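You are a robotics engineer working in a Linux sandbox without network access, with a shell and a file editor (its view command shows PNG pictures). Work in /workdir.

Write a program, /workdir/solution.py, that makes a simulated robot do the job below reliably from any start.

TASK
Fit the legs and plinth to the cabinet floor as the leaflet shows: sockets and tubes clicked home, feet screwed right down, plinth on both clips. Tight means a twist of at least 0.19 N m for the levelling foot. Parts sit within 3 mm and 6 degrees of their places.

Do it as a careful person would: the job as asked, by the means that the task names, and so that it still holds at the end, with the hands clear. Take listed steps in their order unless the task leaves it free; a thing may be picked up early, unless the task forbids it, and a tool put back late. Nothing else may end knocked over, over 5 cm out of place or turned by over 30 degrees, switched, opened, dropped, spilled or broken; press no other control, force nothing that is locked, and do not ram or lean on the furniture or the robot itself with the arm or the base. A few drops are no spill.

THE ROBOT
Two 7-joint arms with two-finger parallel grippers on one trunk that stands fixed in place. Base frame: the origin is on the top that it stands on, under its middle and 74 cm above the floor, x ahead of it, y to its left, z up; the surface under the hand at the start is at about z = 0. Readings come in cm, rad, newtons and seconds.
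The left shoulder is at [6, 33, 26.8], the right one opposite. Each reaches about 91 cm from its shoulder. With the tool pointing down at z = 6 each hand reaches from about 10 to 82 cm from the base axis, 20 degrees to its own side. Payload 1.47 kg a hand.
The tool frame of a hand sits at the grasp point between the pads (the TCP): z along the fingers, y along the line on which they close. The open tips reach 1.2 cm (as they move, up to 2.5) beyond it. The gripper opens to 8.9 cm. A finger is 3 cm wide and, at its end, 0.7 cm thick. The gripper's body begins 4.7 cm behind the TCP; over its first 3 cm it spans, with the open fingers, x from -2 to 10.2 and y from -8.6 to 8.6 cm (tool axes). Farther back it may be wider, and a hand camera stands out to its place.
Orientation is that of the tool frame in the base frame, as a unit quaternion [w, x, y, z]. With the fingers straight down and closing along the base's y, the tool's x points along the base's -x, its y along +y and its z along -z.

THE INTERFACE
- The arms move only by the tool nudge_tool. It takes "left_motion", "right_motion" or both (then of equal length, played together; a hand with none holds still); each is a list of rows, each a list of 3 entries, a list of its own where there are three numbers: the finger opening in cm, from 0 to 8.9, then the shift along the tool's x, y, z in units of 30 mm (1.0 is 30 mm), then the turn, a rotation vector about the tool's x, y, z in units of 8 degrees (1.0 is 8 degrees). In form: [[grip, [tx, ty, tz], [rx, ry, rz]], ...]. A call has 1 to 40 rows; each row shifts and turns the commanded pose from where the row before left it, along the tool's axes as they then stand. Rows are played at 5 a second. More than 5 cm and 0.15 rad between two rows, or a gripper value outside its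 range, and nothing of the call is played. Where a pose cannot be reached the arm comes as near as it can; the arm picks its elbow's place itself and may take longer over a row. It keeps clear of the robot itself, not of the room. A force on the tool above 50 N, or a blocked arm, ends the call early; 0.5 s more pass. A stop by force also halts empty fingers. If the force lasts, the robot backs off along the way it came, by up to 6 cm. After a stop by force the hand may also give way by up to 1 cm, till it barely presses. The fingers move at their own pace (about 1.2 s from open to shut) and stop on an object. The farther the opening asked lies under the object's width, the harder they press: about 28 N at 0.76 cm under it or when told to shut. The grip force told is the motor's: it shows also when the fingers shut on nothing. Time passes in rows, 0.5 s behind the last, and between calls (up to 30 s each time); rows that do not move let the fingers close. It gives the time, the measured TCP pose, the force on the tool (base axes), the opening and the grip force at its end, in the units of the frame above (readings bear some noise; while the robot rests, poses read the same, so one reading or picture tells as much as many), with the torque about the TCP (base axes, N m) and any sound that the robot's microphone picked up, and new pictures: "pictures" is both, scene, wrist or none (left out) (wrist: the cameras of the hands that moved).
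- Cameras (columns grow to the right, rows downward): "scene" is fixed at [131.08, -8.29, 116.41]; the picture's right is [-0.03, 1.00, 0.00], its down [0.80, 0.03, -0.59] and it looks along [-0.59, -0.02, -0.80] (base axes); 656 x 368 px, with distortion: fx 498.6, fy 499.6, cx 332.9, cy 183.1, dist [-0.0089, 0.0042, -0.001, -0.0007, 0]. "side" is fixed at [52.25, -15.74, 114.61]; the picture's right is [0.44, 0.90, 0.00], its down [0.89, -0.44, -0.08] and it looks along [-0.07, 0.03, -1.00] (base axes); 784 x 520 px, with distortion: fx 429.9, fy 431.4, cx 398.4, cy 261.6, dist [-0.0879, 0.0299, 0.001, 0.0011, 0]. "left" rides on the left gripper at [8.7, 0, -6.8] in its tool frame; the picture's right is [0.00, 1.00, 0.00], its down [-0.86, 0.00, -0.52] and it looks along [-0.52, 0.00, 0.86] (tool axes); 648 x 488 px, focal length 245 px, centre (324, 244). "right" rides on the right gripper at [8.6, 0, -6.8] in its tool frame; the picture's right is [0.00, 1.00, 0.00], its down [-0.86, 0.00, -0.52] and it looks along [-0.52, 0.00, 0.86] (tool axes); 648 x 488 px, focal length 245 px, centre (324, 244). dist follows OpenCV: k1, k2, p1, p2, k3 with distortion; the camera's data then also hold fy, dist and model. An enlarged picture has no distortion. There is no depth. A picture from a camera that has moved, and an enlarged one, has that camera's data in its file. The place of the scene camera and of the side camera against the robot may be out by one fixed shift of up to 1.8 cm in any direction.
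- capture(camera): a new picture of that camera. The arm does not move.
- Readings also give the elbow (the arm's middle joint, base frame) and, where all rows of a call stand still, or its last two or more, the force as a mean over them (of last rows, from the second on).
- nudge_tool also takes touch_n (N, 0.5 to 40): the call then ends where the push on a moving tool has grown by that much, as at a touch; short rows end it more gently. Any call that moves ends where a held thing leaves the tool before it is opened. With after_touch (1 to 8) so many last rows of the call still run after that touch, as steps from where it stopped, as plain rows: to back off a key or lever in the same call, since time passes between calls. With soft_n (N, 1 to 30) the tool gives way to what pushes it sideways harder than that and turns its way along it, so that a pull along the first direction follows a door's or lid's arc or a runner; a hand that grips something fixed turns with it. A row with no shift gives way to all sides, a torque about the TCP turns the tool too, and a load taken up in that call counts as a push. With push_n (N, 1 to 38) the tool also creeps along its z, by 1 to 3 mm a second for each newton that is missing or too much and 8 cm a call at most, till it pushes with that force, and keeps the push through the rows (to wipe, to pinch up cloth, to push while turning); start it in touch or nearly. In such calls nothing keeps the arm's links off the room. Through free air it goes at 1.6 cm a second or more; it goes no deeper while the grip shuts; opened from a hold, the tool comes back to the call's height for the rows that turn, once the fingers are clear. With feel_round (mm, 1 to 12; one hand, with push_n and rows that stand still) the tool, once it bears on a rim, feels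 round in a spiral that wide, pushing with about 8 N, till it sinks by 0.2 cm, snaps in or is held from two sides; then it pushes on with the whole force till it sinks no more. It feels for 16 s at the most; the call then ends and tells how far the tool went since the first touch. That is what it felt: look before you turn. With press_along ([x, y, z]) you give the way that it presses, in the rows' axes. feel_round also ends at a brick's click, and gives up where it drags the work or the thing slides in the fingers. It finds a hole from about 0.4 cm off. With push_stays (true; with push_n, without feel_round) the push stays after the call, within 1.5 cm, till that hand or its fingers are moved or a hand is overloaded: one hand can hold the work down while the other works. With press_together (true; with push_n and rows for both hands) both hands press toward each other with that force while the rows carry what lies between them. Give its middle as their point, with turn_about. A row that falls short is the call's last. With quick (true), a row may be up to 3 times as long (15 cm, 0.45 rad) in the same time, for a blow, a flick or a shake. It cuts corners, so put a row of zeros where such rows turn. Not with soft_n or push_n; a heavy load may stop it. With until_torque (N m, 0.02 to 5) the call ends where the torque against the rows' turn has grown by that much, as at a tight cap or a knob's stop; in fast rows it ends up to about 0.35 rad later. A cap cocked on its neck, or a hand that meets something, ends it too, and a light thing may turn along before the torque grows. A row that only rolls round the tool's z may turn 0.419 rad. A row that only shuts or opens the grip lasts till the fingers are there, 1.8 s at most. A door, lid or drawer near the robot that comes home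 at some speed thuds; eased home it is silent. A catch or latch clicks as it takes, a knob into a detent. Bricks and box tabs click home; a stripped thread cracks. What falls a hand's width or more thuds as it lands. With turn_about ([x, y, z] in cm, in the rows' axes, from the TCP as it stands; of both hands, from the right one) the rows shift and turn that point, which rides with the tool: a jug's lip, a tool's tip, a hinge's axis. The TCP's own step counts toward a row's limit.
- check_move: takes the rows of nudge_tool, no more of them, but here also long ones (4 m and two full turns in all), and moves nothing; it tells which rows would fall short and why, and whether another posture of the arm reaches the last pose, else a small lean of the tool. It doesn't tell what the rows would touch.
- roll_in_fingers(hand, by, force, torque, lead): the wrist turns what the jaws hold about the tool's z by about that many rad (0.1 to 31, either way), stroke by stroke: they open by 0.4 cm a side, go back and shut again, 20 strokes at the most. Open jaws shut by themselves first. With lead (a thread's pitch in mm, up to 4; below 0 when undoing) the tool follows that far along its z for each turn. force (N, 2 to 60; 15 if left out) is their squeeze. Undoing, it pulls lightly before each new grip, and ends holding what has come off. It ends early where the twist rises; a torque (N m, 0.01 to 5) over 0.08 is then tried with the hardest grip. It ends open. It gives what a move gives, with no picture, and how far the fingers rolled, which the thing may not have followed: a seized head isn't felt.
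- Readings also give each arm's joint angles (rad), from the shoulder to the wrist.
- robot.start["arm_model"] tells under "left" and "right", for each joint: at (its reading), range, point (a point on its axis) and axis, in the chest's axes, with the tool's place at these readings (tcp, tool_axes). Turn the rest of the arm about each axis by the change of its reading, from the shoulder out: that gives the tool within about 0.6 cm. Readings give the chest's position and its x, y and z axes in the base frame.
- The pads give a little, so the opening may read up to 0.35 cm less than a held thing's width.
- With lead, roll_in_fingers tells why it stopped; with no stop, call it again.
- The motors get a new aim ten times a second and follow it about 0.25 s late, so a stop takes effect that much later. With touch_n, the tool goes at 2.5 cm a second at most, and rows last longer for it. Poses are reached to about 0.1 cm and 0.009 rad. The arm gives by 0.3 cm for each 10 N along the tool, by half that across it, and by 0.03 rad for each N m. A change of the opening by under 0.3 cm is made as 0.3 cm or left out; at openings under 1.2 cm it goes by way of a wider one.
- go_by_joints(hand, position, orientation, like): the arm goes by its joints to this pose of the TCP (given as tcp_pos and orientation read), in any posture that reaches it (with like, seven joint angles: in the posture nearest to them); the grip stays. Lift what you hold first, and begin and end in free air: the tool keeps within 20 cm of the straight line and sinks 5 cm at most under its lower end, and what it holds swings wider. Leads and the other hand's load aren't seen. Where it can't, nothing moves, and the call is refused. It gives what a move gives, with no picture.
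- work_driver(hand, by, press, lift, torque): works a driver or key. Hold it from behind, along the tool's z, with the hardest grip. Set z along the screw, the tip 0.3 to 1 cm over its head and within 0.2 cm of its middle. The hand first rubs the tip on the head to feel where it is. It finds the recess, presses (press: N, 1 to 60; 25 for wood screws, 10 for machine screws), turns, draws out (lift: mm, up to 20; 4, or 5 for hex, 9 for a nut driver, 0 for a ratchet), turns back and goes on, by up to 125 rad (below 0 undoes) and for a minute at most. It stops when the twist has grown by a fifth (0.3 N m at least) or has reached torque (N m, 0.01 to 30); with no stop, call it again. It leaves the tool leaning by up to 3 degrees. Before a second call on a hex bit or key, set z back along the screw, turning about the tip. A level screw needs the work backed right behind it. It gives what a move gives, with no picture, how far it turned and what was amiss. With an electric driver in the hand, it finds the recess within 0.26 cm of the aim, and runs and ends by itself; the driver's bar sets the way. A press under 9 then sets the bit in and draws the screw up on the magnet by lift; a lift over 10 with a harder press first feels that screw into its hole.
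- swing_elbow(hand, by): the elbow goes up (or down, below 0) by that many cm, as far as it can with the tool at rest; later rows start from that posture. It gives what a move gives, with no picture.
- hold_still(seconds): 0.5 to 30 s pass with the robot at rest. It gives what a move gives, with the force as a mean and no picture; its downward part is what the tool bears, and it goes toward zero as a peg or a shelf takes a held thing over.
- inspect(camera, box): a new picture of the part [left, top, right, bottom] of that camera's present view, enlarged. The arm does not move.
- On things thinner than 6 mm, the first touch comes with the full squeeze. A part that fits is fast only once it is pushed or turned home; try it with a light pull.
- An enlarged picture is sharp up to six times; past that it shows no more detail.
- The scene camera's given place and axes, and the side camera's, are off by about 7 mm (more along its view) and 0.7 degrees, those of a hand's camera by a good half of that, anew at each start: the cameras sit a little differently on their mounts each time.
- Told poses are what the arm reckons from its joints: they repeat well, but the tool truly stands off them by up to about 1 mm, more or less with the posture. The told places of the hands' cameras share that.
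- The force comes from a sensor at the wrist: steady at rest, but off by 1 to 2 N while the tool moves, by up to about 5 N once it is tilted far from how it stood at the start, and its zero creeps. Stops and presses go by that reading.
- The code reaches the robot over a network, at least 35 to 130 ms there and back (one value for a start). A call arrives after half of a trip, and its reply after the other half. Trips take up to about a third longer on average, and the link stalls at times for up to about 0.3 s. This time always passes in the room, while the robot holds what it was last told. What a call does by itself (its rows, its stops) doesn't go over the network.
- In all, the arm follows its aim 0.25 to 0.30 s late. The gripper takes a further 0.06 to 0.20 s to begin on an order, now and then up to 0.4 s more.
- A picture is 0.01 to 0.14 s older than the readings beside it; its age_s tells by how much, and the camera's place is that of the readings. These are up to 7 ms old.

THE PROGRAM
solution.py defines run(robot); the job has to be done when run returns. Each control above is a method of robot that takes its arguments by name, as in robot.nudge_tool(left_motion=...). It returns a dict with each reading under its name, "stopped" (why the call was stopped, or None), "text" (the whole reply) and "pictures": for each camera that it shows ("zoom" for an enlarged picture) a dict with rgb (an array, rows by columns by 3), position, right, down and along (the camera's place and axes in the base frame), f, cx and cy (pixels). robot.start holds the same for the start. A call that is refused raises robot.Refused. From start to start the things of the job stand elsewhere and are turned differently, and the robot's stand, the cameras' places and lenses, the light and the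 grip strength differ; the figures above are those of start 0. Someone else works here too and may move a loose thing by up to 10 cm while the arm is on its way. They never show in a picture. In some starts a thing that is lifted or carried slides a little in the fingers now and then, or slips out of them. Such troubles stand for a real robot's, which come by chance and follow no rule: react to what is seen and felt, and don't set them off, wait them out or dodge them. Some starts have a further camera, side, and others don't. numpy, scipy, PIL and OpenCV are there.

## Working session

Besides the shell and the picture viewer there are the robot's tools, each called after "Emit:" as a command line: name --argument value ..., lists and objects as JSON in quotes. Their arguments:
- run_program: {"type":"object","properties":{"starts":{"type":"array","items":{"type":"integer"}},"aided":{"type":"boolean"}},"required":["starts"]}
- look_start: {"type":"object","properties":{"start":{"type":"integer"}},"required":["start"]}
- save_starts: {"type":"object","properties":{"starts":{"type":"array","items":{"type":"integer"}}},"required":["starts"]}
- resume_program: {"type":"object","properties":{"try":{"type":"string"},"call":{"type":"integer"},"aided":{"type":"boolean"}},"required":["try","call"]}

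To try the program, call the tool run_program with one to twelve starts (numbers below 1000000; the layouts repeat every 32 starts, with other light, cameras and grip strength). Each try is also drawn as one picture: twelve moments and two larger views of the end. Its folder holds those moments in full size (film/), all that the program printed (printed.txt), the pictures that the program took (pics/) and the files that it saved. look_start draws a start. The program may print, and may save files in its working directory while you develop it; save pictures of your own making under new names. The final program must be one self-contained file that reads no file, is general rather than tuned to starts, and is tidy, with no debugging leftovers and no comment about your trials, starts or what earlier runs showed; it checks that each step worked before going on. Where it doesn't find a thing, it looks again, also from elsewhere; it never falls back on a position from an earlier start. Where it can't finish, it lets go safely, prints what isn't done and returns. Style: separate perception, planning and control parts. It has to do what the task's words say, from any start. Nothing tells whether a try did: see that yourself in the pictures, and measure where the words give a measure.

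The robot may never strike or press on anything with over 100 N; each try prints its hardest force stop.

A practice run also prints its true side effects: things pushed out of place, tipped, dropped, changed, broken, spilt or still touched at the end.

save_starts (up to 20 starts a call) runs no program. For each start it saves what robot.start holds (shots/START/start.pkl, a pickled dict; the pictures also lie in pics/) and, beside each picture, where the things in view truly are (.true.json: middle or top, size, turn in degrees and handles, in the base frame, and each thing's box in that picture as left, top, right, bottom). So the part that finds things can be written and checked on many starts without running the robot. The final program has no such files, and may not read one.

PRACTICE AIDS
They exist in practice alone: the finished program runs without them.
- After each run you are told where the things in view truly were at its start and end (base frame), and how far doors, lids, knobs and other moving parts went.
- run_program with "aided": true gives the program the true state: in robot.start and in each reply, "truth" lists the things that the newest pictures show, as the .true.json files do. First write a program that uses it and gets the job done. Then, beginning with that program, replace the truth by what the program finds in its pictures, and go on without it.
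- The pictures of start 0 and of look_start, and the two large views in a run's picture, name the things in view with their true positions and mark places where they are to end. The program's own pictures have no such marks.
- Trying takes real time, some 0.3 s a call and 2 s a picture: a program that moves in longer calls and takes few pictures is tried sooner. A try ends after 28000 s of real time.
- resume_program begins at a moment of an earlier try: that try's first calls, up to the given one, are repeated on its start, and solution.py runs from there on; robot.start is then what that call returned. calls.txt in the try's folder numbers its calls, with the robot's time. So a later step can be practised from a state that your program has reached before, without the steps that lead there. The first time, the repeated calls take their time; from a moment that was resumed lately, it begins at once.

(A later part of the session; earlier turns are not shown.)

Emit:
run_program --starts '[354,355,363,366,369,370,371,372,374,377]'

```text
start 354: the program ran to its end; ended at 1096 s after 615 calls; force stops 0; side effects: none; picture: runs/052_start354/film.png
truly, at the start (base frame, cm): plinth clip middle [34.1, 13.2, 1.9], turned 66.0 degrees; plinth clip middle [9.7, 23.3, 1.9], turned 111.0 degrees; plinth board middle [72.8, -36.7, 7.5], turned 45.0 degrees; leg socket middle [24.8, 5.6, 2.1], turned -82.0 degrees; leg tube middle [70.2, -11.1, 1.5], turned 40.0 degrees; levelling foot middle [58.9, -24.9, 2.5], turned -61.0 degrees; leg socket middle [26.4, 18.1, 2.1], turned 157.0 degrees; leg tube middle [77.3, -20.2, 1.5], turned 44.0 degrees; levelling foot middle [63.2, -32.4, 2.5], turned -128.0 degrees; leg socket middle [16.6, -16.7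, 2.1], turned 172.0 degrees; leg tube middle [64.6, -18.3, 5.2], turned 137.0 degrees; levelling foot middle [53.6, -40.0, 2.5], turned 102.0 degrees; leg socket middle [10.0, -1.6, 2.1], turned -52.0 degrees; leg tube middle [71.1, -26.5, 5.2], turned 137.0 degrees; levelling foot middle [76.8, -46.9, 2.5], turned 167.0 degrees; cabinet leaflet middle [42.2, -55.1, 13.3], turned 129.0 degrees
truly, at the end (base frame, cm): plinth clip middle [45.8, -20.0, 6.9], turned 136.0 degrees; plinth clip middle [31.7, -5.8, 6.9], turned 135.0 degrees; plinth board middle [36.0, -15.6, 8.9], turned 135.0 degrees; leg socket middle [46.8, -19.0, 3.0], turned -135.0 degrees; leg tube middle [46.8, -19.0, 7.6], turned 169.0 degrees; levelling foot middle [57.4, -8.4, 13.9], turned -49.0 degrees; leg socket middle [57.4, -8.4, 3.0], turned 135.0 degrees; leg tube middle [57.4, -8.4, 7.6], turned -146.0 degrees; levelling foot middle [43.4, 5.8, 13.9], turned -121.0 degrees; leg socket middle [43.4, 5.8, 3.0], turned -135.0 degrees; leg tube middle [32.7, -4.8, 7.6], turned 147.0 degrees; levelling foot middle [32.7, -4.8, 13.9], turned 114.0 degrees; leg socket middle [32.7, -4.8, 3.0], turned -135.0 degrees; leg tube middle [43.4, 5.8, 7.6], turned 157.0 degrees; levelling foot middle [46.8, -19.0, 13.9], turned -91.0 degrees; cabinet leaflet middle [42.2, -55.1, 13.3], turned 129.0 degrees

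start 355: the program ran to its end; ended at 1078 s after 588 calls; force stops 0; side effects: none; picture: runs/052_start355/film.png
truly, at the start (base frame, cm): plinth clip middle [34.1, 21.7, 1.9], turned 40.0 degrees; plinth clip middle [24.1, 31.3, 1.9], turned 67.0 degrees; plinth board middle [69.3, -33.2, 7.5], turned 45.0 degrees; leg socket middle [27.1, 14.4, 2.1], turned 141.0 degrees; leg tube middle [64.0, -10.4, 5.2], turned 127.0 degrees; levelling foot middle [55.5, -21.3, 2.5], turned 135.0 degrees; leg socket middle [16.0, 26.5, 2.1], turned 55.0 degrees; leg tube middle [68.4, -19.2, 1.5], turned 62.0 degrees; levelling foot middle [31.5, -21.5, 2.5], turned -170.0 degrees; leg socket middle [20.1, 10.7, 2.1], turned 66.0 degrees; leg tube middle [59.0, -15.1, 5.2], turned 135.0 degrees; levelling foot middle [39.1, -35.1, 2.5], turned -121.0 degrees; leg socket middle [3.1, 12.7, 2.1], turned -116.0 degrees; leg tube middle [51.8, -26.9, 1.5], turned 119.0 degrees; levelling foot middle [72.2, -43.6, 2.5], turned -154.0 degrees; cabinet floor panel middle [40.4, -4.1, 0.9], turned 135.0 degrees
truly, at the end (base frame, cm): plinth clip middle [42.2, -16.4, 6.9], turned 135.0 degrees; plinth clip middle [28.2, -2.2, 6.9], turned 135.0 degrees; plinth board middle [32.6, -12.0, 8.9], turned 135.0 degrees; leg socket middle [53.9, -4.9, 3.0], turned 44.0 degrees; leg tube middle [39.8, 9.3, 7.6], turned 136.0 degrees; levelling foot middle [39.8, 9.3, 13.9], turned 146.0 degrees; leg socket middle [39.8, 9.3, 3.0], turned 134.0 degrees; leg tube middle [43.3, -15.4, 7.6], turned 19.0 degrees; levelling foot middle [29.2, -1.2, 13.9], turned -167.0 degrees; leg socket middle [43.3, -15.4, 3.0], turned 45.0 degrees; leg tube middle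 [29.2, -1.2, 7.6], turned 165.0 degrees; levelling foot middle [43.3, -15.4, 13.9], turned -109.0 degrees; leg socket middle [29.2, -1.2, 3.0], turned -45.0 degrees; leg tube middle [53.9, -4.9, 7.6], turned 94.0 degrees; levelling foot middle [53.9, -4.9, 13.9], turned -144.0 degrees; cabinet leaflet middle [30.4, -51.0, 13.3], turned 143.0 degrees

start 363: the program ran to its end; ended at 1311 s after 686 calls; force stops 0; side effects: none; picture: runs/052_start363/film.png
truly, at the start (base frame, cm): plinth clip middle [40.5, 26.8, 1.9], turned 25.0 degrees; plinth clip middle [23.6, 34.0, 1.9], turned 169.0 degrees; plinth board middle [76.3, -33.2, 7.5], turned 45.0 degrees; leg socket middle [35.7, 12.5, 2.1], turned -154.0 degrees; leg tube middle [72.5, -5.3, 1.5], turned 115.0 degrees; levelling foot middle [58.1, -41.0, 2.5], turned -155.0 degrees; leg socket middle [24.1, 22.0, 2.1], turned -138.0 degrees; leg tube middle [74.5, -12.5, 1.5], turned -175.0 degrees; levelling foot middle [64.6, -30.4, 2.5], turned -124.0 degrees; leg socket middle [23.1, 5.0, 2.1], turned -121.0 degrees; leg tube middle [64.6, -15.8, 1.5], turned -120.0 degrees; levelling foot middle [61.1, -22.5, 2.5], turned 144.0 degrees; leg socket middle [21.6, 14.4, 2.1], turned 146.0 degrees; leg tube middle [73.9, -22.5, 1.5], turned 165.0 degrees; levelling foot middle [46.9, -30.8, 2.5], turned 139.0 degrees; cabinet floor panel middle [47.5, -4.1, 0.9], turned 135.0 degrees
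truly, at the end (base frame, cm): plinth clip middle [49.2, -16.5, 6.9], turned 133.0 degrees; plinth clip middle [35.2, -2.2, 6.9], turned 134.0 degrees; plinth board middle [39.5, -12.0, 8.9], turned 135.0 degrees; leg socket middle [60.9, -4.9, 3.0], turned 135.0 degrees; leg tube middle [36.2, -1.2, 7.6], turned 84.0 degrees; levelling foot middle [50.3, -15.4, 13.9], turned -147.0 degrees; leg socket middle [36.2, -1.2, 3.0], turned -135.0 degrees; leg tube middle [50.3, -15.4, 7.6], turned -165.0 degrees; levelling foot middle [46.9, 9.3, 13.9], turned -117.0 degrees; leg socket middle [46.9, 9.3, 3.0], turned -135.0 degrees; leg tube middle [46.9, 9.3, 7.6], turned 176.0 degrees; levelling foot middle [60.9, -4.9, 13.9], turned 151.0 degrees; leg socket middle [50.3, -15.4, 3.0], turned 135.0 degrees; leg tube middle [60.9, -4.9, 7.6], turned -67.0 degrees; levelling foot middle [36.2, -1.2, 13.9], turned 151.0 degrees; cabinet leaflet middle [42.2, -47.6, 13.3], turned 135.0 degrees
Trying again: the tube has to be taken another way.
Trying again: the tube has left the fingers.

start 366: the program ran to its end; ended at 1268 s after 693 calls; force stops 0; side effects: none; picture: runs/052_start366/film.png
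truly, at the start (base frame, cm): plinth clip middle [33.6, 15.3, 1.9], turned 35.0 degrees; plinth clip middle [21.0, 27.1, 1.9], turned 172.0 degrees; plinth board middle [69.3, -40.3, 7.5], turned 45.0 degrees; leg socket middle [25.5, 7.2, 2.1], turned 139.0 degrees; leg tube middle [64.3, -14.2, 1.5], turned 42.0 degrees; levelling foot middle [26.2, -24.0, 2.5], turned 72.0 degrees; leg socket middle [18.9, 16.1, 2.1], turned 132.0 degrees; leg tube middle [73.1, -22.0, 1.5], turned -40.0 degrees; levelling foot middle [40.3, -40.7, 2.5], turned 38.0 degrees; leg socket middle [17.8, 1.4, 2.1], turned 103.0 degrees; leg tube middle [62.1, -25.5, 1.5], turned -113.0 degrees; levelling foot middle [49.5, -34.3, 2.5], turned 145.0 degrees; leg socket middle [10.2, 14.3, 2.1], turned 115.0 degrees; leg tube middle [62.2, -35.2, 1.5], turned -3.0 degrees; levelling foot middle [52.3, -44.3, 2.5], turned -175.0 degrees; cabinet floor panel middle [40.4, -11.2, 0.9], turned 135.0 degrees
truly, at the end (base frame, cm): plinth clip middle [42.2, -23.5, 6.9], turned 135.0 degrees; plinth clip middle [28.1, -9.3, 6.9], turned 135.0 degrees; plinth board middle [32.4, -19.1, 8.9], turned 135.0 degrees; leg socket middle [39.8, 2.3, 3.0], turned 135.0 degrees; leg tube middle [53.9, -12.0, 7.6], turned -76.0 degrees; levelling foot middle [43.2, -22.5, 13.9], turned 39.0 degrees; leg socket middle [53.9, -12.0, 3.0], turned 45.0 degrees; leg tube middle [39.8, 2.3, 7.6], turned -11.0 degrees; levelling foot middle [29.2, -8.3, 13.9], turned 50.0 degrees; leg socket middle [43.2, -22.5, 3.0], turned 45.0 degrees; leg tube middle [29.2, -8.3, 7.6], turned -50.0 degrees; levelling foot middle [39.8, 2.3, 13.9], turned 151.0 degrees; leg socket middle [29.2, -8.3, 3.0], turned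 45.0 degrees; leg tube middle [43.2, -22.5, 7.6], turned 69.0 degrees; levelling foot middle [53.9, -12.0, 13.9], turned -161.0 degrees; cabinet leaflet middle [29.0, -57.0, 13.3], turned 124.0 degrees
Trying again: the clip cannot be brought to its place as it is held.

start 369: the program ran to its end; ended at 1224 s after 638 calls; force stops 1, the hardest at 85 N; side effects: none; picture: runs/052_start369/film.png
truly, at the start (base frame, cm): plinth clip middle [30.2, 15.7, 1.9], turned 52.0 degrees; plinth clip middle [20.7, 26.3, 1.9], turned -19.0 degrees; plinth board middle [69.3, -40.3, 7.5], turned 45.0 degrees; leg socket middle [24.2, 6.3, 2.1], turned -156.0 degrees; leg tube middle [65.2, -17.2, 1.5], turned -158.0 degrees; levelling foot middle [53.4, -31.0, 2.5], turned 44.0 degrees; leg socket middle [14.1, 20.9, 2.1], turned 43.0 degrees; leg tube middle [66.0, -26.7, 1.5], turned -132.0 degrees; levelling foot middle [36.9, -37.7, 2.5], turned -45.0 degrees; leg socket middle [11.6, -7.9, 2.1], turned -122.0 degrees; leg tube middle [57.8, -20.1, 5.2], turned 78.0 degrees; levelling foot middle [45.0, -41.3, 2.5], turned -174.0 degrees; leg socket middle [8.5, 9.7, 2.1], turned 179.0 degrees; leg tube middle [69.9, -31.5, 1.5], turned -129.0 degrees; levelling foot middle [57.7, -40.6, 2.5], turned -169.0 degrees; cabinet floor panel middle [40.4, -11.2, 0.9], turned 135.0 degrees
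truly, at the end (base frame, cm): plinth clip middle [42.2, -23.5, 6.9], turned 136.0 degrees; plinth clip middle [28.1, -9.2, 6.9], turned 136.0 degrees; plinth board middle [32.5, -19.1, 8.9], turned 134.0 degrees; leg socket middle [53.9, -12.0, 3.0], turned 134.0 degrees; leg tube middle [53.9, -12.0, 7.6], turned -162.0 degrees; levelling foot middle [39.8, 2.3, 13.9], turned 56.0 degrees; leg socket middle [29.1, -8.3, 3.0], turned 135.0 degrees; leg tube middle [39.8, 2.3, 7.6], turned -7.0 degrees; levelling foot middle [29.1, -8.3, 13.9], turned -35.0 degrees; leg socket middle [43.2, -22.5, 3.0], turned -135.0 degrees; leg tube middle [29.1, -8.3, 7.6], turned 84.0 degrees; levelling foot middle [53.9, -12.0, 13.9], turned -169.0 degrees; leg socket middle [39.8, 2.3, 3.0], turned -135.0 degrees; leg tube middle [43.2, -22.5, 7.6], turned -50.0 degrees; levelling foot middle [43.2, -22.5, 13.9], turned -166.0 degrees; cabinet leaflet middle [29.0, -56.8, 13.3], turned 150.0 degrees
Trying again: the left arm stopped on its way (stopped (left hand): the force on the tool passed its limit at 85 N (the readings are from after the stop); the commanded pose is now the measured one).
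Trying again: a foot is not where it was.

start 370: the program ran to its end; ended at 1136 s after 581 calls; force stops 0; side effects: none; picture: runs/052_start370/film.png
truly, at the start (base frame, cm): plinth clip middle [39.0, 20.4, 1.9], turned -157.0 degrees; plinth clip middle [30.5, 29.8, 1.9], turned 172.0 degrees; plinth board middle [76.3, -33.2, 7.5], turned 45.0 degrees; leg socket middle [25.8, 10.1, 2.1], turned 154.0 degrees; leg tube middle [73.1, -8.1, 1.5], turned 52.0 degrees; levelling foot middle [63.0, -19.9, 2.5], turned 138.0 degrees; leg socket middle [30.1, 17.4, 2.1], turned 121.0 degrees; leg tube middle [79.6, -16.0, 1.5], turned -45.0 degrees; levelling foot middle [65.7, -32.1, 2.5], turned 102.0 degrees; leg socket middle [14.7, -0.2, 2.1], turned 153.0 degrees; leg tube middle [66.7, -14.5, 5.2], turned 141.0 degrees; levelling foot middle [43.0, -27.8, 2.5], turned 132.0 degrees; leg socket middle [17.1, 23.8, 2.1], turned 32.0 degrees; leg tube middle [74.3, -22.1, 5.2], turned 119.0 degrees; levelling foot middle [52.9, -33.3, 2.5], turned -148.0 degrees; cabinet floor panel middle [47.5, -4.1, 0.9], turned 135.0 degrees
truly, at the end (base frame, cm): plinth clip middle [49.3, -16.4, 6.9], turned 136.0 degrees; plinth clip middle [35.2, -2.1, 6.9], turned 137.0 degrees; plinth board middle [39.6, -12.0, 8.9], turned 134.0 degrees; leg socket middle [50.3, -15.4, 3.0], turned 135.0 degrees; leg tube middle [60.9, -4.9, 7.6], turned 109.0 degrees; levelling foot middle [46.9, 9.3, 13.9], turned 154.0 degrees; leg socket middle [60.9, -4.9, 3.0], turned 45.0 degrees; leg tube middle [50.3, -15.4, 7.6], turned 5.0 degrees; levelling foot middle [50.3, -15.4, 13.9], turned 110.0 degrees; leg socket middle [46.9, 9.3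, 3.0], turned 135.0 degrees; leg tube middle [36.2, -1.2, 7.6], turned 165.0 degrees; levelling foot middle [60.9, -4.9, 13.9], turned 139.0 degrees; leg socket middle [36.2, -1.2, 3.0], turned 45.0 degrees; leg tube middle [46.9, 9.3, 7.6], turned 133.0 degrees; levelling foot middle [36.2, -1.2, 13.9], turned -136.0 degrees; cabinet leaflet middle [34.3, -44.9, 13.3], turned 126.0 degrees

start 371: the program ran to its end; ended at 1179 s after 611 calls; force stops 0; side effects: none; picture: runs/052_start371/film.png
truly, at the start (base frame, cm): plinth clip middle [31.6, 13.0, 1.9], turned -91.0 degrees; plinth clip middle [12.4, 23.6, 1.9], turned 135.0 degrees; plinth board middle [69.3, -40.3, 7.5], turned 45.0 degrees; leg socket middle [23.1, 8.8, 2.1], turned -69.0 degrees; leg tube middle [64.5, -17.0, 1.5], turned 19.0 degrees; levelling foot middle [58.9, -36.2, 2.5], turned 99.0 degrees; leg socket middle [15.0, 14.9, 2.1], turned -180.0 degrees; leg tube middle [74.8, -23.4, 1.5], turned 58.0 degrees; levelling foot middle [31.7, -32.9, 2.5], turned -109.0 degrees; leg socket middle [15.9, -4.5, 2.1], turned -68.0 degrees; leg tube middle [56.4, -25.5, 1.5], turned -152.0 degrees; levelling foot middle [68.3, -54.2, 2.5], turned 15.0 degrees; leg socket middle [8.3, 9.4, 2.1], turned 87.0 degrees; leg tube middle [64.6, -23.9, 1.5], turned -132.0 degrees; levelling foot middle [49.0, -40.0, 2.5], turned -98.0 degrees; cabinet floor panel middle [40.4, -11.2, 0.9], turned 135.0 degrees
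truly, at the end (base frame, cm): plinth clip middle [42.1, -23.5, 6.9], turned 134.0 degrees; plinth clip middle [28.1, -9.2, 6.9], turned 136.0 degrees; plinth board middle [32.4, -19.0, 8.9], turned 134.0 degrees; leg socket middle [53.9, -12.0, 3.0], turned -135.0 degrees; leg tube middle [29.1, -8.3, 7.6], turned -21.0 degrees; levelling foot middle [39.8, 2.3, 13.9], turned 104.0 degrees; leg socket middle [39.8, 2.3, 3.0], turned 135.0 degrees; leg tube middle [53.9, -12.0, 7.6], turned -38.0 degrees; levelling foot middle [29.1, -8.3, 13.9], turned -103.0 degrees; leg socket middle [43.2, -22.5, 3.0], turned -135.0 degrees; leg tube middle [39.8, 2.3, 7.6], turned -66.0 degrees; levelling foot middle [43.2, -22.5, 13.9], turned 22.0 degrees; leg socket middle [29.1, -8.3, 3.0], turned 135.0 degrees; leg tube middle [43.2, -22.5, 7.6], turned -82.0 degrees; levelling foot middle [53.9, -12.0, 13.9], turned -86.0 degrees; cabinet leaflet middle [27.7, -55.9, 13.3], turned 129.0 degrees

start 372: the program ran to its end; ended at 1194 s after 644 calls; force stops 0; side effects: none; picture: runs/052_start372/film.png
truly, at the start (base frame, cm): plinth clip middle [31.6, 16.3, 1.9], turned -93.0 degrees; plinth clip middle [20.4, 25.7, 1.9], turned -49.0 degrees; plinth board middle [69.3, -40.3, 7.5], turned 45.0 degrees; leg socket middle [21.5, 12.6, 2.1], turned 16.0 degrees; leg tube middle [63.5, -16.1, 1.5], turned -136.0 degrees; levelling foot middle [56.8, -27.8, 2.5], turned -25.0 degrees; leg socket middle [4.7, 18.3, 2.1], turned -122.0 degrees; leg tube middle [72.7, -26.3, 1.5], turned 65.0 degrees; levelling foot middle [63.1, -35.4, 2.5], turned 134.0 degrees; leg socket middle [13.2, -5.5, 2.1], turned 113.0 degrees; leg tube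 middle [60.4, -22.3, 5.2], turned 135.0 degrees; levelling foot middle [52.4, -38.8, 2.5], turned 160.0 degrees; leg socket middle [25.0, 3.6, 2.1], turned 147.0 degrees; leg tube middle [68.6, -22.1, 5.2], turned 148.0 degrees; levelling foot middle [39.6, -36.6, 2.5], turned 138.0 degrees; cabinet floor panel middle [40.4, -11.2, 0.9], turned 135.0 degrees
truly, at the end (base frame, cm): plinth clip middle [42.2, -23.6, 6.9], turned 136.0 degrees; plinth clip middle [28.1, -9.3, 6.9], turned 136.0 degrees; plinth board middle [32.5, -19.2, 8.9], turned 135.0 degrees; leg socket middle [53.9, -12.0, 3.0], turned -46.0 degrees; leg tube middle [43.2, -22.5, 7.6], turned -67.0 degrees; levelling foot middle [39.8, 2.3, 13.9], turned 1.0 degrees; leg socket middle [29.1, -8.3, 3.0], turned -45.0 degrees; leg tube middle [53.9, -12.0, 7.6], turned 106.0 degrees; levelling foot middle [43.2, -22.5, 13.9], turned 126.0 degrees; leg socket middle [39.8, 2.3, 3.0], turned 45.0 degrees; leg tube middle [29.1, -8.3, 7.6], turned 149.0 degrees; levelling foot middle [53.9, -12.0, 13.9], turned 169.0 degrees; leg socket middle [43.2, -22.5, 3.0], turned 135.0 degrees; leg tube middle [39.8, 2.3, 7.6], turned 158.0 degrees; levelling foot middle [29.1, -8.3, 13.9], turned 149.0 degrees; cabinet leaflet middle [34.4, -54.8, 13.3], turned 138.0 degrees
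Trying again: the socket has left the fingers.
Trying again: the tube has to be taken another way.
Trying again: a clip is not where it was.

start 374: the program ran to its end; ended at 687 s after 400 calls; force stops 0; side effects: none; picture: runs/052_start374/film.png
truly, at the start (base frame, cm): plinth clip middle [33.5, 14.1, 1.9], turned 67.0 degrees; plinth clip middle [21.1, 23.7, 1.9], turned 63.0 degrees; plinth board middle [69.3, -40.3, 7.5], turned 45.0 degrees; leg socket middle [25.7, 5.1, 2.1], turned 133.0 degrees; leg tube middle [67.1, -13.7, 1.5], turned 64.0 degrees; levelling foot middle [39.1, -40.7, 2.5], turned -155.0 degrees; leg socket middle [22.7, 11.8, 2.1], turned 48.0 degrees; leg tube middle [73.2, -24.0, 1.5], turned -2.0 degrees; levelling foot middle [63.8, -35.0, 2.5], turned -43.0 degrees; leg socket middle [12.9, -17.4, 2.1], turned 57.0 degrees; leg tube middle [63.4, -22.4, 5.2], turned 141.0 degrees; levelling foot middle [55.7, -30.1, 2.5], turned -170.0 degrees; leg socket middle [11.2, 12.0, 2.1], turned -109.0 degrees; leg tube middle [69.6, -29.3, 1.5], turned 167.0 degrees; levelling foot middle [50.2, -48.1, 2.5], turned -16.0 degrees; cabinet leaflet middle [30.5, -56.3, 13.3], turned 129.0 degrees
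truly, at the end (base frame, cm): plinth clip middle [33.5, 14.1, 1.9], turned 67.0 degrees; plinth clip middle [21.1, 23.7, 1.9], turned 63.0 degrees; plinth board middle [69.3, -40.3, 7.5], turned 45.0 degrees; leg socket middle [43.3, -22.5, 3.0], turned 46.0 degrees; leg tube middle [39.7, 2.3, 7.6], turned -59.0 degrees; levelling foot middle [39.1, -40.7, 2.5], turned -155.0 degrees; leg socket middle [53.9, -11.8, 3.0], turned 45.0 degrees; leg tube middle [43.3, -22.5, 7.6], turned -10.0 degrees; levelling foot middle [63.8, -35.0, 2.5], turned -43.0 degrees; leg socket middle [29.1, -8.4, 3.0], turned 45.0 degrees; leg tube middle [29.1, -8.4, 7.6], turned 147.0 degrees; levelling foot middle [55.7, -30.1, 2.5], turned -170.0 degrees; leg socket middle [39.7, 2.3, 3.0], turned -135.0 degrees; leg tube middle [9.5, -25.0, 1.5], turned 40.0 degrees; levelling foot middle [50.2, -48.1, 2.5], turned -16.0 degrees; cabinet leaflet middle [30.6, -56.2, 13.3], turned 129.0 degrees
Trying again: the tube has to be taken another way.
Trying again: the tube has left the fingers.
Trying again: the tube has left the fingers.
Trying again: a tube is not where it was.
Trying again: a tube is not where it was.
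Trying again: a tube is not where it was.
Trying again: a tube is not where it was.
Trying again: a tube is not where it was.
Trying again: a tube is not where it was.
Trying again: a tube is not where it was.
Giving up: a tube is not where it was.
Not done: tube 4, clip 1, clip 2, foot 1, foot 2, foot 3, foot 4, plinth 1

start 377: the program ran to its end; ended at 1106 s after 618 calls; force stops 0; side effects: none; picture: runs/052_start377/film.png
truly, at the start (base frame, cm): plinth clip middle [34.0, 18.8, 1.9], turned 24.0 degrees; plinth clip middle [20.3, 29.4, 1.9], turned -107.0 degrees; plinth board middle [72.8, -36.7, 7.5], turned 45.0 degrees; leg socket middle [31.5, 9.2, 2.1], turned -134.0 degrees; leg tube middle [68.7, -6.2, 1.5], turned 62.0 degrees; levelling foot middle [50.7, -34.3, 2.5], turned 152.0 degrees; leg socket middle [24.2, 18.5, 2.1], turned 48.0 degrees; leg tube middle [78.2, -20.0, 1.5], turned 17.0 degrees; levelling foot middle [58.2, -40.7, 2.5], turned 98.0 degrees; leg socket middle [18.5, -2.3, 2.1], turned 62.0 degrees; leg tube middle [64.2, -17.2, 1.5], turned 38.0 degrees; levelling foot middle [66.2, -31.3, 2.5], turned 114.0 degrees; leg socket middle [10.4, 3.1, 2.1], turned -94.0 degrees; leg tube middle [69.3, -23.1, 5.2], turned 140.0 degrees; levelling foot middle [40.4, -32.5, 2.5], turned -117.0 degrees; cabinet floor panel middle [44.0, -7.6, 0.9], turned 135.0 degrees
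truly, at the end (base frame, cm): plinth clip middle [45.7, -20.0, 6.9], turned 134.0 degrees; plinth clip middle [31.6, -5.8, 6.9], turned 135.0 degrees; plinth board middle [35.9, -15.6, 8.9], turned 135.0 degrees; leg socket middle [46.7, -19.0, 3.0], turned -135.0 degrees; leg tube middle [43.4, 5.8, 7.6], turned -6.0 degrees; levelling foot middle [43.4, 5.8, 13.9], turned 158.0 degrees; leg socket middle [57.4, -8.4, 3.0], turned 45.0 degrees; leg tube middle [57.4, -8.4, 7.6], turned -65.0 degrees; levelling foot middle [46.7, -19.0, 13.9], turned -178.0 degrees; leg socket middle [43.4, 5.8, 3.0], turned 45.0 degrees; leg tube middle [46.7, -19.0, 7.6], turned 40.0 degrees; levelling foot middle [57.4, -8.4, 13.9], turned 165.0 degrees; leg socket middle [32.7, -4.7, 3.0], turned -135.0 degrees; leg tube middle [32.7, -4.7, 7.6], turned 160.0 degrees; levelling foot middle [32.7, -4.7, 13.9], turned -105.0 degrees; cabinet leaflet middle [34.0, -47.8, 13.3], turned 133.0 degrees
Trying again: the foot has left the fingers.
```

View /workdir/runs/052_start374/film.png

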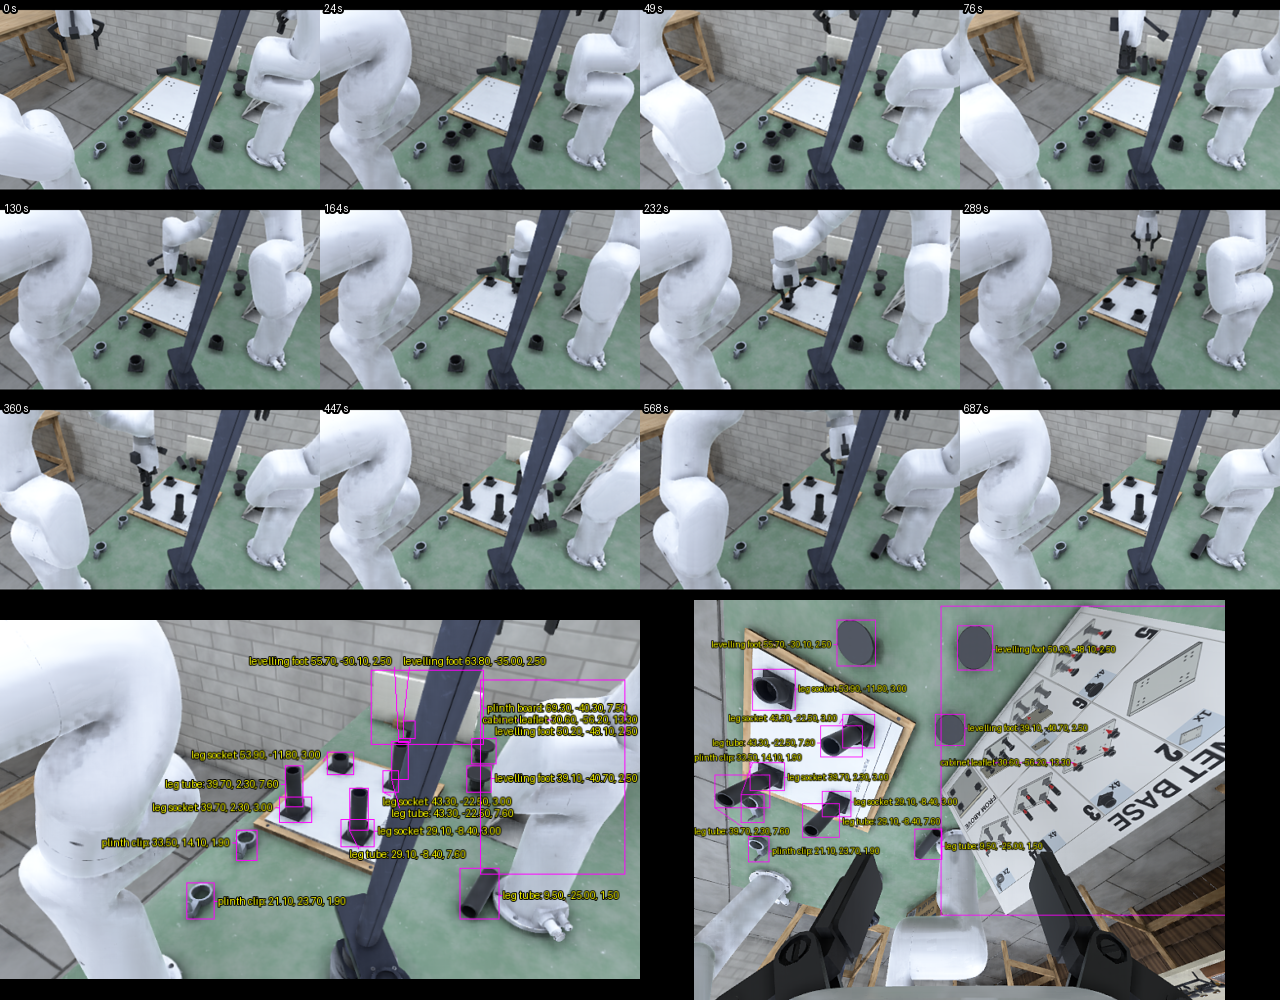

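```bash
cd /workdir; cat runs/052_start369/printed.txt; grep -n -i "stop\|limit" runs/052_start369/calls.txt | grep -v "touch" | head -20; head -5 runs/052_start369/calls.txt | cut -c1-300; cat tmp/pv.py; ls runs/052_start369 runs/052_start369/film
```

```text
Trying again: the left arm stopped on its way (stopped (left hand): the force on the tool passed its limit at 85 N (the readings are from after the stop); the commanded pose is now the measured one).
Trying again: a foot is not where it was.
1 1.0 s nudge_tool
2 2.2 s nudge_tool
3 6.1 s go_by_joints
4 12.9 s go_by_joints
5 12.9 s capture
# pv.py RUN cols size call...
import sys,glob,cv2,numpy as np
sys.path.insert(0,'/workdir'); from mont import mont
d='/workdir/runs/'+sys.argv[1]; size=int(sys.argv[3])
C=[l.split() for l in open(d+'/calls.txt')]; C=[c for c in C if c[3] in('capture','inspect')]
F=[f for f in sorted(glob.glob(d+'/pics/*.png')) if '/000_' not in f]
print(len(C),len(F)); M={int(c[0]):(f,c[1]) for c,f in zip(C[::-1],F[::-1])}
ims=[]
for a in sys.argv[4:]:
    f,t=M[int(a)]; im=cv2.imread(f); k=size/max(im.shape); im=cv2.resize(im,None,fx=k,fy=k,interpolation=cv2.INTER_AREA)
    cv2.putText(im,'%s t%s %s'%(a,t,f.split('/')[-1]),(3,12),0,0.45,(0,255,255),1); ims.append(im)
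mont(ims,'/workdir/tmp/m.png',int(sys.argv[2]),1)
runs/052_start369:
calls.txt
film
film.png
pics
printed.txt
solution.py

runs/052_start369/film:
00_0s.png
01_34s.png
02_73s.png
03_143s.png
04_198s.png
05_287s.png
06_403s.png
07_556s.png
08_764s.png
09_895s.png
10_1047s.png
11_1224s.png
```

```bash
cd /workdir && awk '{printf "%s:%s:%s ", $1,$2,substr($4,1,4)}' runs/052_start374/calls.txt | cut -d' ' -f 205-330; echo; cat src/dbg.py; cat tmp/fake.py | head -60
```

```text
205:347.7:nudg 206:348.5:nudg 207:351.1:nudg 208:352.5:nudg 209:353.7:nudg 210:355.0:nudg 211:356.3:nudg 212:358.6:go_b 213:359.6:go_b 214:361.3:nudg 215:363.9:nudg 216:367.5:nudg 217:370.5:nudg 218:371.4:nudg 219:372.5:hold 220:373.5:nudg 221:373.5:insp 222:375.9:nudg 223:378.7:go_b 224:378.8:capt 225:382.8:go_b 226:384.0:nudg 227:388.0:go_b 228:389.2:go_b 229:389.2:capt 230:390.1:nudg 231:392.8:nudg 232:394.0:nudg 233:395.9:nudg 234:398.0:go_b 235:401.1:go_b 236:401.2:insp 237:402.5:nudg 238:405.3:nudg 239:406.7:nudg 240:407.9:nudg 241:409.4:nudg 242:410.6:nudg 243:411.9:go_b 244:413.0:go_b 245:414.7:nudg 246:417.3:nudg 247:420.9:nudg 248:422.4:nudg 249:423.3:nudg 250:423.4:insp 251:428.1:nudg 252:432.1:go_b 253:432.2:capt 254:433.1:nudg 255:435.6:nudg 256:437.1:nudg 257:438.6:nudg 258:440.0:go_b 259:441.3:go_b 260:443.5:go_b 261:443.6:insp 262:446.6:nudg 263:448.3:nudg 264:449.5:nudg 265:450.7:nudg 266:452.4:nudg 267:454.4:go_b 268:455.3:go_b 269:455.4:capt 270:456.3:nudg 271:458.7:nudg 272:460.3:nudg 273:461.8:nudg 274:463.9:go_b 275:465.7:nudg 276:465.7:capt 277:467.1:go_b 278:467.2:capt 279:468.9:go_b 280:469.0:capt 281:470.9:go_b 282:471.0:capt 283:473.6:go_b 284:473.6:capt 285:487.2:go_b 286:490.4:go_b 287:492.0:nudg 288:492.1:insp 289:493.4:go_b 290:493.5:insp 291:494.9:go_b 292:494.9:insp 293:512.1:go_b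 294:513.6:nudg 295:517.1:go_b 296:517.2:capt 297:518.1:nudg 298:520.7:nudg 299:522.1:nudg 300:523.7:nudg 301:525.0:go_b 302:525.0:insp 303:527.8:nudg 304:529.7:nudg 305:530.7:nudg 306:531.9:nudg 307:533.8:nudg 308:539.9:go_b 309:540.9:go_b 310:541.0:capt 311:541.8:nudg 312:544.4:nudg 313:545.8:nudg 314:547.4:nudg 315:549.1:go_b 316:552.3:go_b 317:555.5:go_b 318:555.6:capt 319:557.2:go_b 320:557.3:capt 321:559.5:go_b 322:563.6:go_b 323:563.6:capt 324:565.5:go_b 325:566.5:go_b 326:566.6:capt 327:568.5:go_b 328:568.5:capt 329:575.1:go_b 330:576.6:go_b



import pickle, os, sys, time, builtins
class Debug:
    def __init__(s): s.n=0; s.views=[]; s.fits=[]; s.t=0; s.truth=None; s.f=None; s.notes=[]; s.tiles=[]
    def say(s,*a):
        if s.f is None: s.f=open('dbg.txt','w')
        builtins.print('%d t%.0f'%(s.n,s.t),*a,file=s.f,flush=True)
    def call(s,arm,control,k,r):
        s.n+=1; s.t=r.get('t',s.t)
        if s.t>2600 and not hasattr(s,'late'): s.late=1; raise DeadEnd('DEBUG time limit')
        if r.get('truth'): s.truth=r['truth']
        if control in('capture','inspect'): return
        ex=[l for l in r['text'].split('\n') if not l.startswith(('left_','right_','left j','right j','t:','chest','stopped','stops so far'))]
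        if ex or (r['stopped'] and not('touch_n' in k and 'as much as was asked' in r['stopped'])): s.say('   >',control,(r['stopped'] or '').split('; the commanded')[0].split('hand): ')[-1][:200],' | '.join(ex)[:300])
        if control=='go_by_joints' and np.abs(arm.joints-k['like']).max()>.35: s.say('   > DEV',np.round(k['like'],2),arm.joints)
    def view(s,v,arm,P):
        v.index=len(s.views); s.views.append(dict(P={k:x for k,x in P.items() if k!='rgb'},jpg=cv2.imencode('.jpg',P['rgb'],[cv2.IMWRITE_JPEG_QUALITY,97,cv2.IMWRITE_JPEG_SAMPLING_FACTOR,cv2.IMWRITE_JPEG_SAMPLING_FACTOR_444])[1],hand=arm.hand,gap=v.gap,arms=v.arms,tool=arm.tool,joints=arm.joints,truth=s.truth,call=s.n)); return v
    def pack(s,T): return [(t.shape.name,t.pose.copy()) for t in T]
    def near(s,t):
        c=[x for x in s.truth or [] if t.shape.name in x['name'].replace('plinth clip','clip') and 'centre' in x]
        if not c: return ''
        x=min(c,key=lambda x:np.linalg.norm(x['centre']-t.centre)); return 'true%s tilt %s'%((x['centre']-t.centre).round(2),x['tilt'])
    def fit(s,tag,v,a,b,share,others,tool=None,quiet=False):
        R=np.eye(3) if tool is None else tool[:3,:3]
        s.fits.append(dict(tag=tag,view=v.index,a=s.pack([a])[0],b=s.pack([b])[0],share=share,others=s.pack(others)))
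        quiet or s.say(' ',tag,'#%d'%(len(s.fits)-1),'%.2f'%share,((b.centre-a.centre)@R).round(2),np.degrees(a.pose[:3,:3]@rotation_between(a.pose,b.pose)@R).round(1),s.near(b))
    def search(s,F,views,middle): s.notes.append(dict(call=s.n,views=[v.index for v in views],middle=middle,things=s.pack(F.things),missing=[m.name for m in F.missing]))
    def world(s,F): s.say('world',len(F.loose()),'missing',[m.name for m in F.missing],'views',len(s.views))
    def state(s,F):
        return dict(things=s.pack(F.things),panels=F.panels,studied=[i for i,t in enumerate(F.things) if t in F.studied],missing=[m.name for m in F.missing],placed={(k[0].name,k[1]):F.things.index(t) for k,t in F.placed.items()},to_do=[(a.name,b) for a,b in F.to_do],cams={h:vars(a.camera) for h,a in F.arms.items()},gaps={h:a.asked_gap for h,a in F.arms.items()})
    def checkpoint(s,F):
        s.say('CHECKPOINT',F.to_do[0][0].name); s.__dict__.setdefault('cps',{})[s.n]=pickle.loads(pickle.dumps(s.state(F)))
    def prepare(s,robot,r):
        if r['t']>5: r['pictures']={h:robot.capture(camera=h)['pictures'][h] for h in HANDS}
    def resume(s,F):
        if F.arms['left'].readings['t']<5: return
        d,n=open('/workdir/tmp/resume.txt').read().split(); st=pickle.load(open('/workdir/runs/%s/dbg.pkl'%d,'rb'))['cps'][int(n)]; s.n=int(n)+2
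        s.restore(F,st); F.survey=lambda:None
        if os.path.exists('/workdir/tmp/hook.py'): exec(open('/workdir/tmp/hook.py').read(),dict(globals(),F=F))
    def restore(s,F,st):
        SH={x.name:x for x in globals().values() if isinstance(x,Shape)}
        F.things=[Thing(SH[a],b) for a,b in st['things']]; F.panels=st['panels']; F.studied=[F.things[i] for i in st.get('studied',[])]; F.missing=[SH[m] for m in st['missing']]
        F.placed={(SH[k[0]],k[1]):F.things[i] for k,i in st['placed'].items()}; F.to_do=[(SH[a],b) for a,b in st['to_do']]
        for h,a in F.arms.items(): vars(a.camera).update(st['cams'][h]); a.asked_gap=st['gaps'][h]
    def maybe_drop(s,arm,q):
        p=float(open('/workdir/tmp/drop.txt').read()); rng=np.random.default_rng(int(s.t*1000))
        if not(arm.load and arm.load.shape in SMALL) or np.abs(q-arm.joints).max()<.15 or rng.random()>p: return
        arm.swing(arm.joints+rng.uniform(.15,.95)*(q-arm.joints)); s.say('SABOTAGE',arm.load.shape.name,arm.load.centre.round(1))
        arm.play([[min(arm.width+2,8.9),STILL,STILL],[min(arm.width+2,8.9),STILL,STILL],[arm.asked_gap,STILL,STILL]])
    def maybe_flip(s,t):
        if float(open('/workdir/tmp/flip.txt').read()) and lean(t.pose)>.5: t.pose=end_for_end(t); s.say('SABOTAGE flip',t.centre.round(1))
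    def end(s,F):
        import resource; s.say('END',resource.getrusage(0).ru_maxrss//1000,'MB'); pickle.dump(dict(views=s.views,fits=s.fits,notes=s.notes,cps=s.__dict__.get('cps',{}),end=s.state(F)),open('dbg.pkl','wb'))
DBG=Debug()
def print(*a):
    DBG.say(*a)
    if not str(a[0]).startswith(('cal','   found')): builtins.print(*a)
# kinematic dry run of the whole control flow from a logged first checkpoint: fake.py RUN...
exec(open('/workdir/dev.py').read())
exec(open('src/dbg.py').read()); P=builtins.print
from multiprocessing import Pool
class Quiet:
    def __getattr__(s,k): return lambda *a,**kw:None
DBG=Quiet(); OUT=[]
def print(*a): OUT.append(' '.join(map(str,a)))
def put(s,q,T=None):
    T=s.kinematics.frames(q)[-1] if T is None else T
    s.readings.update({s.hand+'_joint angles':q,s.hand+'_tcp_pos':T[:3,3],s.hand+'_orientation':np.roll(Rotation.from_matrix(T[:3,:3]).as_quat(),1)})
    if s.load: s.load.pose=s.tool@s.held
def move(s,goal,step=2,touch=None):
    q,ok=s.kinematics.solve(goal[None],spare=-0.03)
    if not ok[0]: OUT.append('unreach %s %s'%(s.hand,goal[:3,3].round()))
    put(s,q[0],goal); return False
def set_gap(s,g): s.asked_gap=g; s.readings[s.hand+'_finger_gap']=g
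def grasp(s,t,h,w): set_gap(s,w); s.load,s.held,s.width=t,h,w
Arm.swing=put; Arm.move=move; Arm.set_gap=set_gap; Arm.grasp=grasp; Arm.look=lambda *a:1
def fit_resting(t,v,*a): return t,0.8*bool(len(v))
fit_seated=fit_edges=fit_resting
def fit_held(t,*a): return t,.8
def has_gone(*a): return False
def tell_ends(t,v,o): return [t.pose,t.pose],np.ones((len(v),2))
class Dry(Fitter):
    def click_home(s,t): a,T=s.go_over(t,2.8); a.move(raised(T,2))
    def screw_down(s,t): a,T=s.go_over(t,6.6); a.move(raised(T,2))
    def find_again(s,t):
        if t.shape is CLIP and .1<lean(t.pose)<1: t.pose=pose([*t.centre[:2],apply(t.pose,CLIP.vertices)[:,2].min()])@turn(Z,heading(t.pose))@CLIP.lying(UPRIGHT)
    def stage(s,t,serves):
        r=Fitter.stage(s,t,serves)
        if r: OUT.append('staged '+t.shape.name)
        return r
    def tour(s,arm,target,count,*a,**k):
        v=Fitter.tour(s,arm,target,count,*a,**k)
        if len(v)<count: OUT.append('few views %s %s %d'%(arm.hand,target.round(),len(v)))
        return v
def world(d):
    class R: start=st.start(0)
    F=Dry(R); C=pickle.load(open('/workdir/runs/%s/dbg.pkl'%d,'rb'))['cps']; Debug().restore(F,C[min(C)])
    for a in F.arms.values(): put(a,a.parked)
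    if not F.of(EASEL): l=F.of(LEAFLET)[0]; F.things.append(Thing(EASEL,pose(l.pose[:3,3]*(1,1,0))@turn(Z,heading(l.pose))))
    F.survey=lambda:None; return F
def one(d):
    OUT.clear(); t=time.time(); F=world(d)
    if F.missing: return
    try: F.work()
    except Setback as e: OUT.append('FAIL %s'%e)
    P(d,'%.0fs'%(time.time()-t),' | '.join(OUT[:9]),flush=True)
if __name__=='__main__':
    with Pool(2) as p: p.map(one,sys.argv[1:],1)
```

View /workdir/runs/052_start369/film.png

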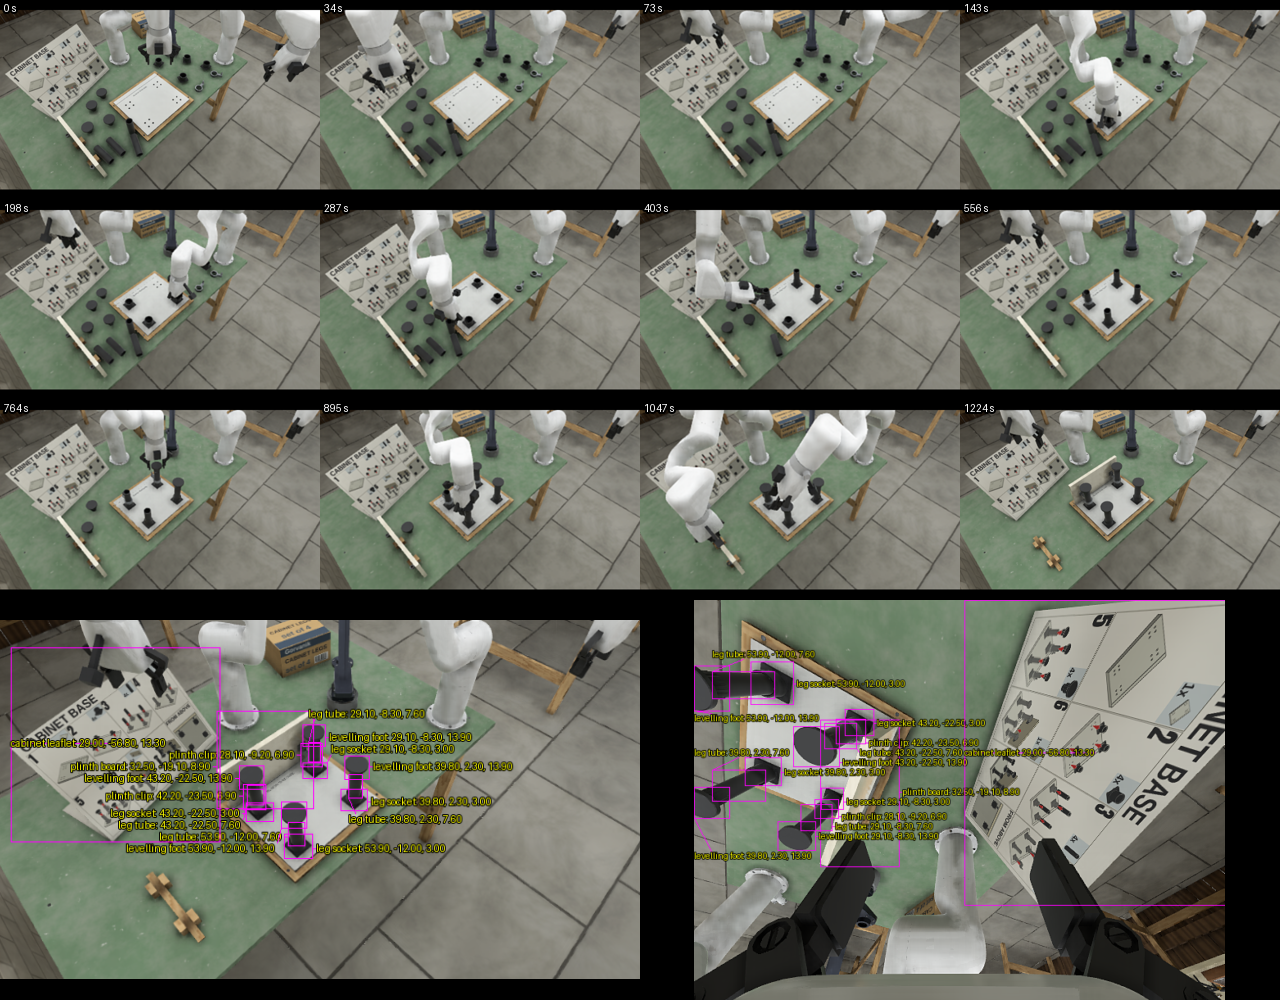

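```bash
cd /workdir && grep -B9 -A6 "hold_still" runs/052_start369/calls.txt | awk '{printf "%s:%s:%s ", $1,$2,substr($4,1,4)} /--/{print ""}'; echo; awk '{printf "%s:%s:%s ", $1,$2,substr($4,1,4)}' runs/052_start374/calls.txt | cut -d' ' -f 328-400; python3 tmp/pv.py 052_start374 4 400 318 320 323 326 328 332 334 336 2>&1 | tail -3
```

```text
259:440.7:go_b 260:440.8:insp 261:444.4:nudg 262:446.3:nudg 263:447.3:nudg 264:448.3:nudg 265:450.8:go_b 266:452.2:nudg 267:454.7:go_b 268:456.2:hold 269:458.4:go_b 270:460.6:go_b 271:460.7:capt 272:462.8:nudg 273:465.4:nudg 274:466.8:nudg 
328:568.5:capt 329:575.1:go_b 330:576.6:go_b 331:578.4:nudg 332:578.5:capt 333:580.2:go_b 334:580.3:capt 335:582.8:go_b 336:585.2:go_b 337:585.2:capt 338:589.2:go_b 339:589.2:capt 340:593.0:go_b 341:593.0:capt 342:596.9:go_b 343:598.0:go_b 344:598.0:capt 345:599.8:go_b 346:599.8:capt 347:603.1:go_b 348:603.1:capt 349:606.9:go_b 350:606.9:capt 351:609.3:go_b 352:609.4:capt 353:610.8:go_b 354:613.4:go_b 355:614.5:go_b 356:614.5:capt 357:618.5:go_b 358:618.5:capt 359:622.1:go_b 360:622.2:capt 361:625.0:go_b 362:627.5:go_b 363:628.6:go_b 364:628.6:capt 365:630.4:go_b 366:630.4:capt 367:633.7:go_b 368:633.7:capt 369:637.3:go_b 370:637.3:capt 371:639.7:go_b 372:639.8:capt 373:641.2:go_b 374:643.8:go_b 375:644.9:go_b 376:645.0:capt 377:648.9:go_b 378:648.9:capt 379:652.6:go_b 380:652.7:capt 381:656.2:go_b 382:657.3:go_b 383:657.3:capt 384:659.1:go_b 385:659.1:capt 386:662.4:go_b 387:662.4:capt 388:666.1:go_b 389:666.1:capt 390:668.6:go_b 391:668.6:capt 392:670.0:go_b 393:672.6:go_b 394:673.7:go_b 395:673.8:capt 396:677.7:go_b 397:677.8:capt 398:681.5:go_b 399:685.5:go_b 400:686.8:go_b
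    f,t=M[int(a)]; im=cv2.imread(f); k=size/max(im.shape); im=cv2.resize(im,None,fx=k,fy=k,interpolation=cv2.INTER_AREA)
        ~^^^^^^^^
KeyError: 336
```

```bash
cd /workdir && python3 tmp/pv.py 052_start374 4 400 318 320 323 326 328 332 334 337 339 341 344 346 348 350 352 356 2>&1 | tail -3; awk '{printf "%s:%s:%s ", $1,$2,substr($4,1,4)}' runs/052_start369/calls.txt | cut -d' ' -f 236-285
```

```text
110 110
236:400.8:nudg 237:403.4:nudg 238:404.9:nudg 239:406.1:nudg 240:407.6:nudg 241:408.8:nudg 242:410.5:go_b 243:411.5:go_b 244:413.2:nudg 245:415.6:nudg 246:418.6:nudg 247:419.6:nudg 248:420.4:nudg 249:420.5:insp 250:425.8:nudg 251:428.0:go_b 252:428.1:capt 253:428.9:nudg 254:431.5:nudg 255:432.9:nudg 256:434.9:nudg 257:436.4:go_b 258:438.7:go_b 259:440.7:go_b 260:440.8:insp 261:444.4:nudg 262:446.3:nudg 263:447.3:nudg 264:448.3:nudg 265:450.8:go_b 266:452.2:nudg 267:454.7:go_b 268:456.2:hold 269:458.4:go_b 270:460.6:go_b 271:460.7:capt 272:462.8:nudg 273:465.4:nudg 274:466.8:nudg 275:468.4:nudg 276:469.9:go_b 277:472.6:go_b 278:473.7:go_b 279:473.8:insp 280:475.2:nudg 281:476.0:nudg 282:478.4:nudg 283:482.2:nudg 284:483.6:nudg 285:485.0:nudg
```

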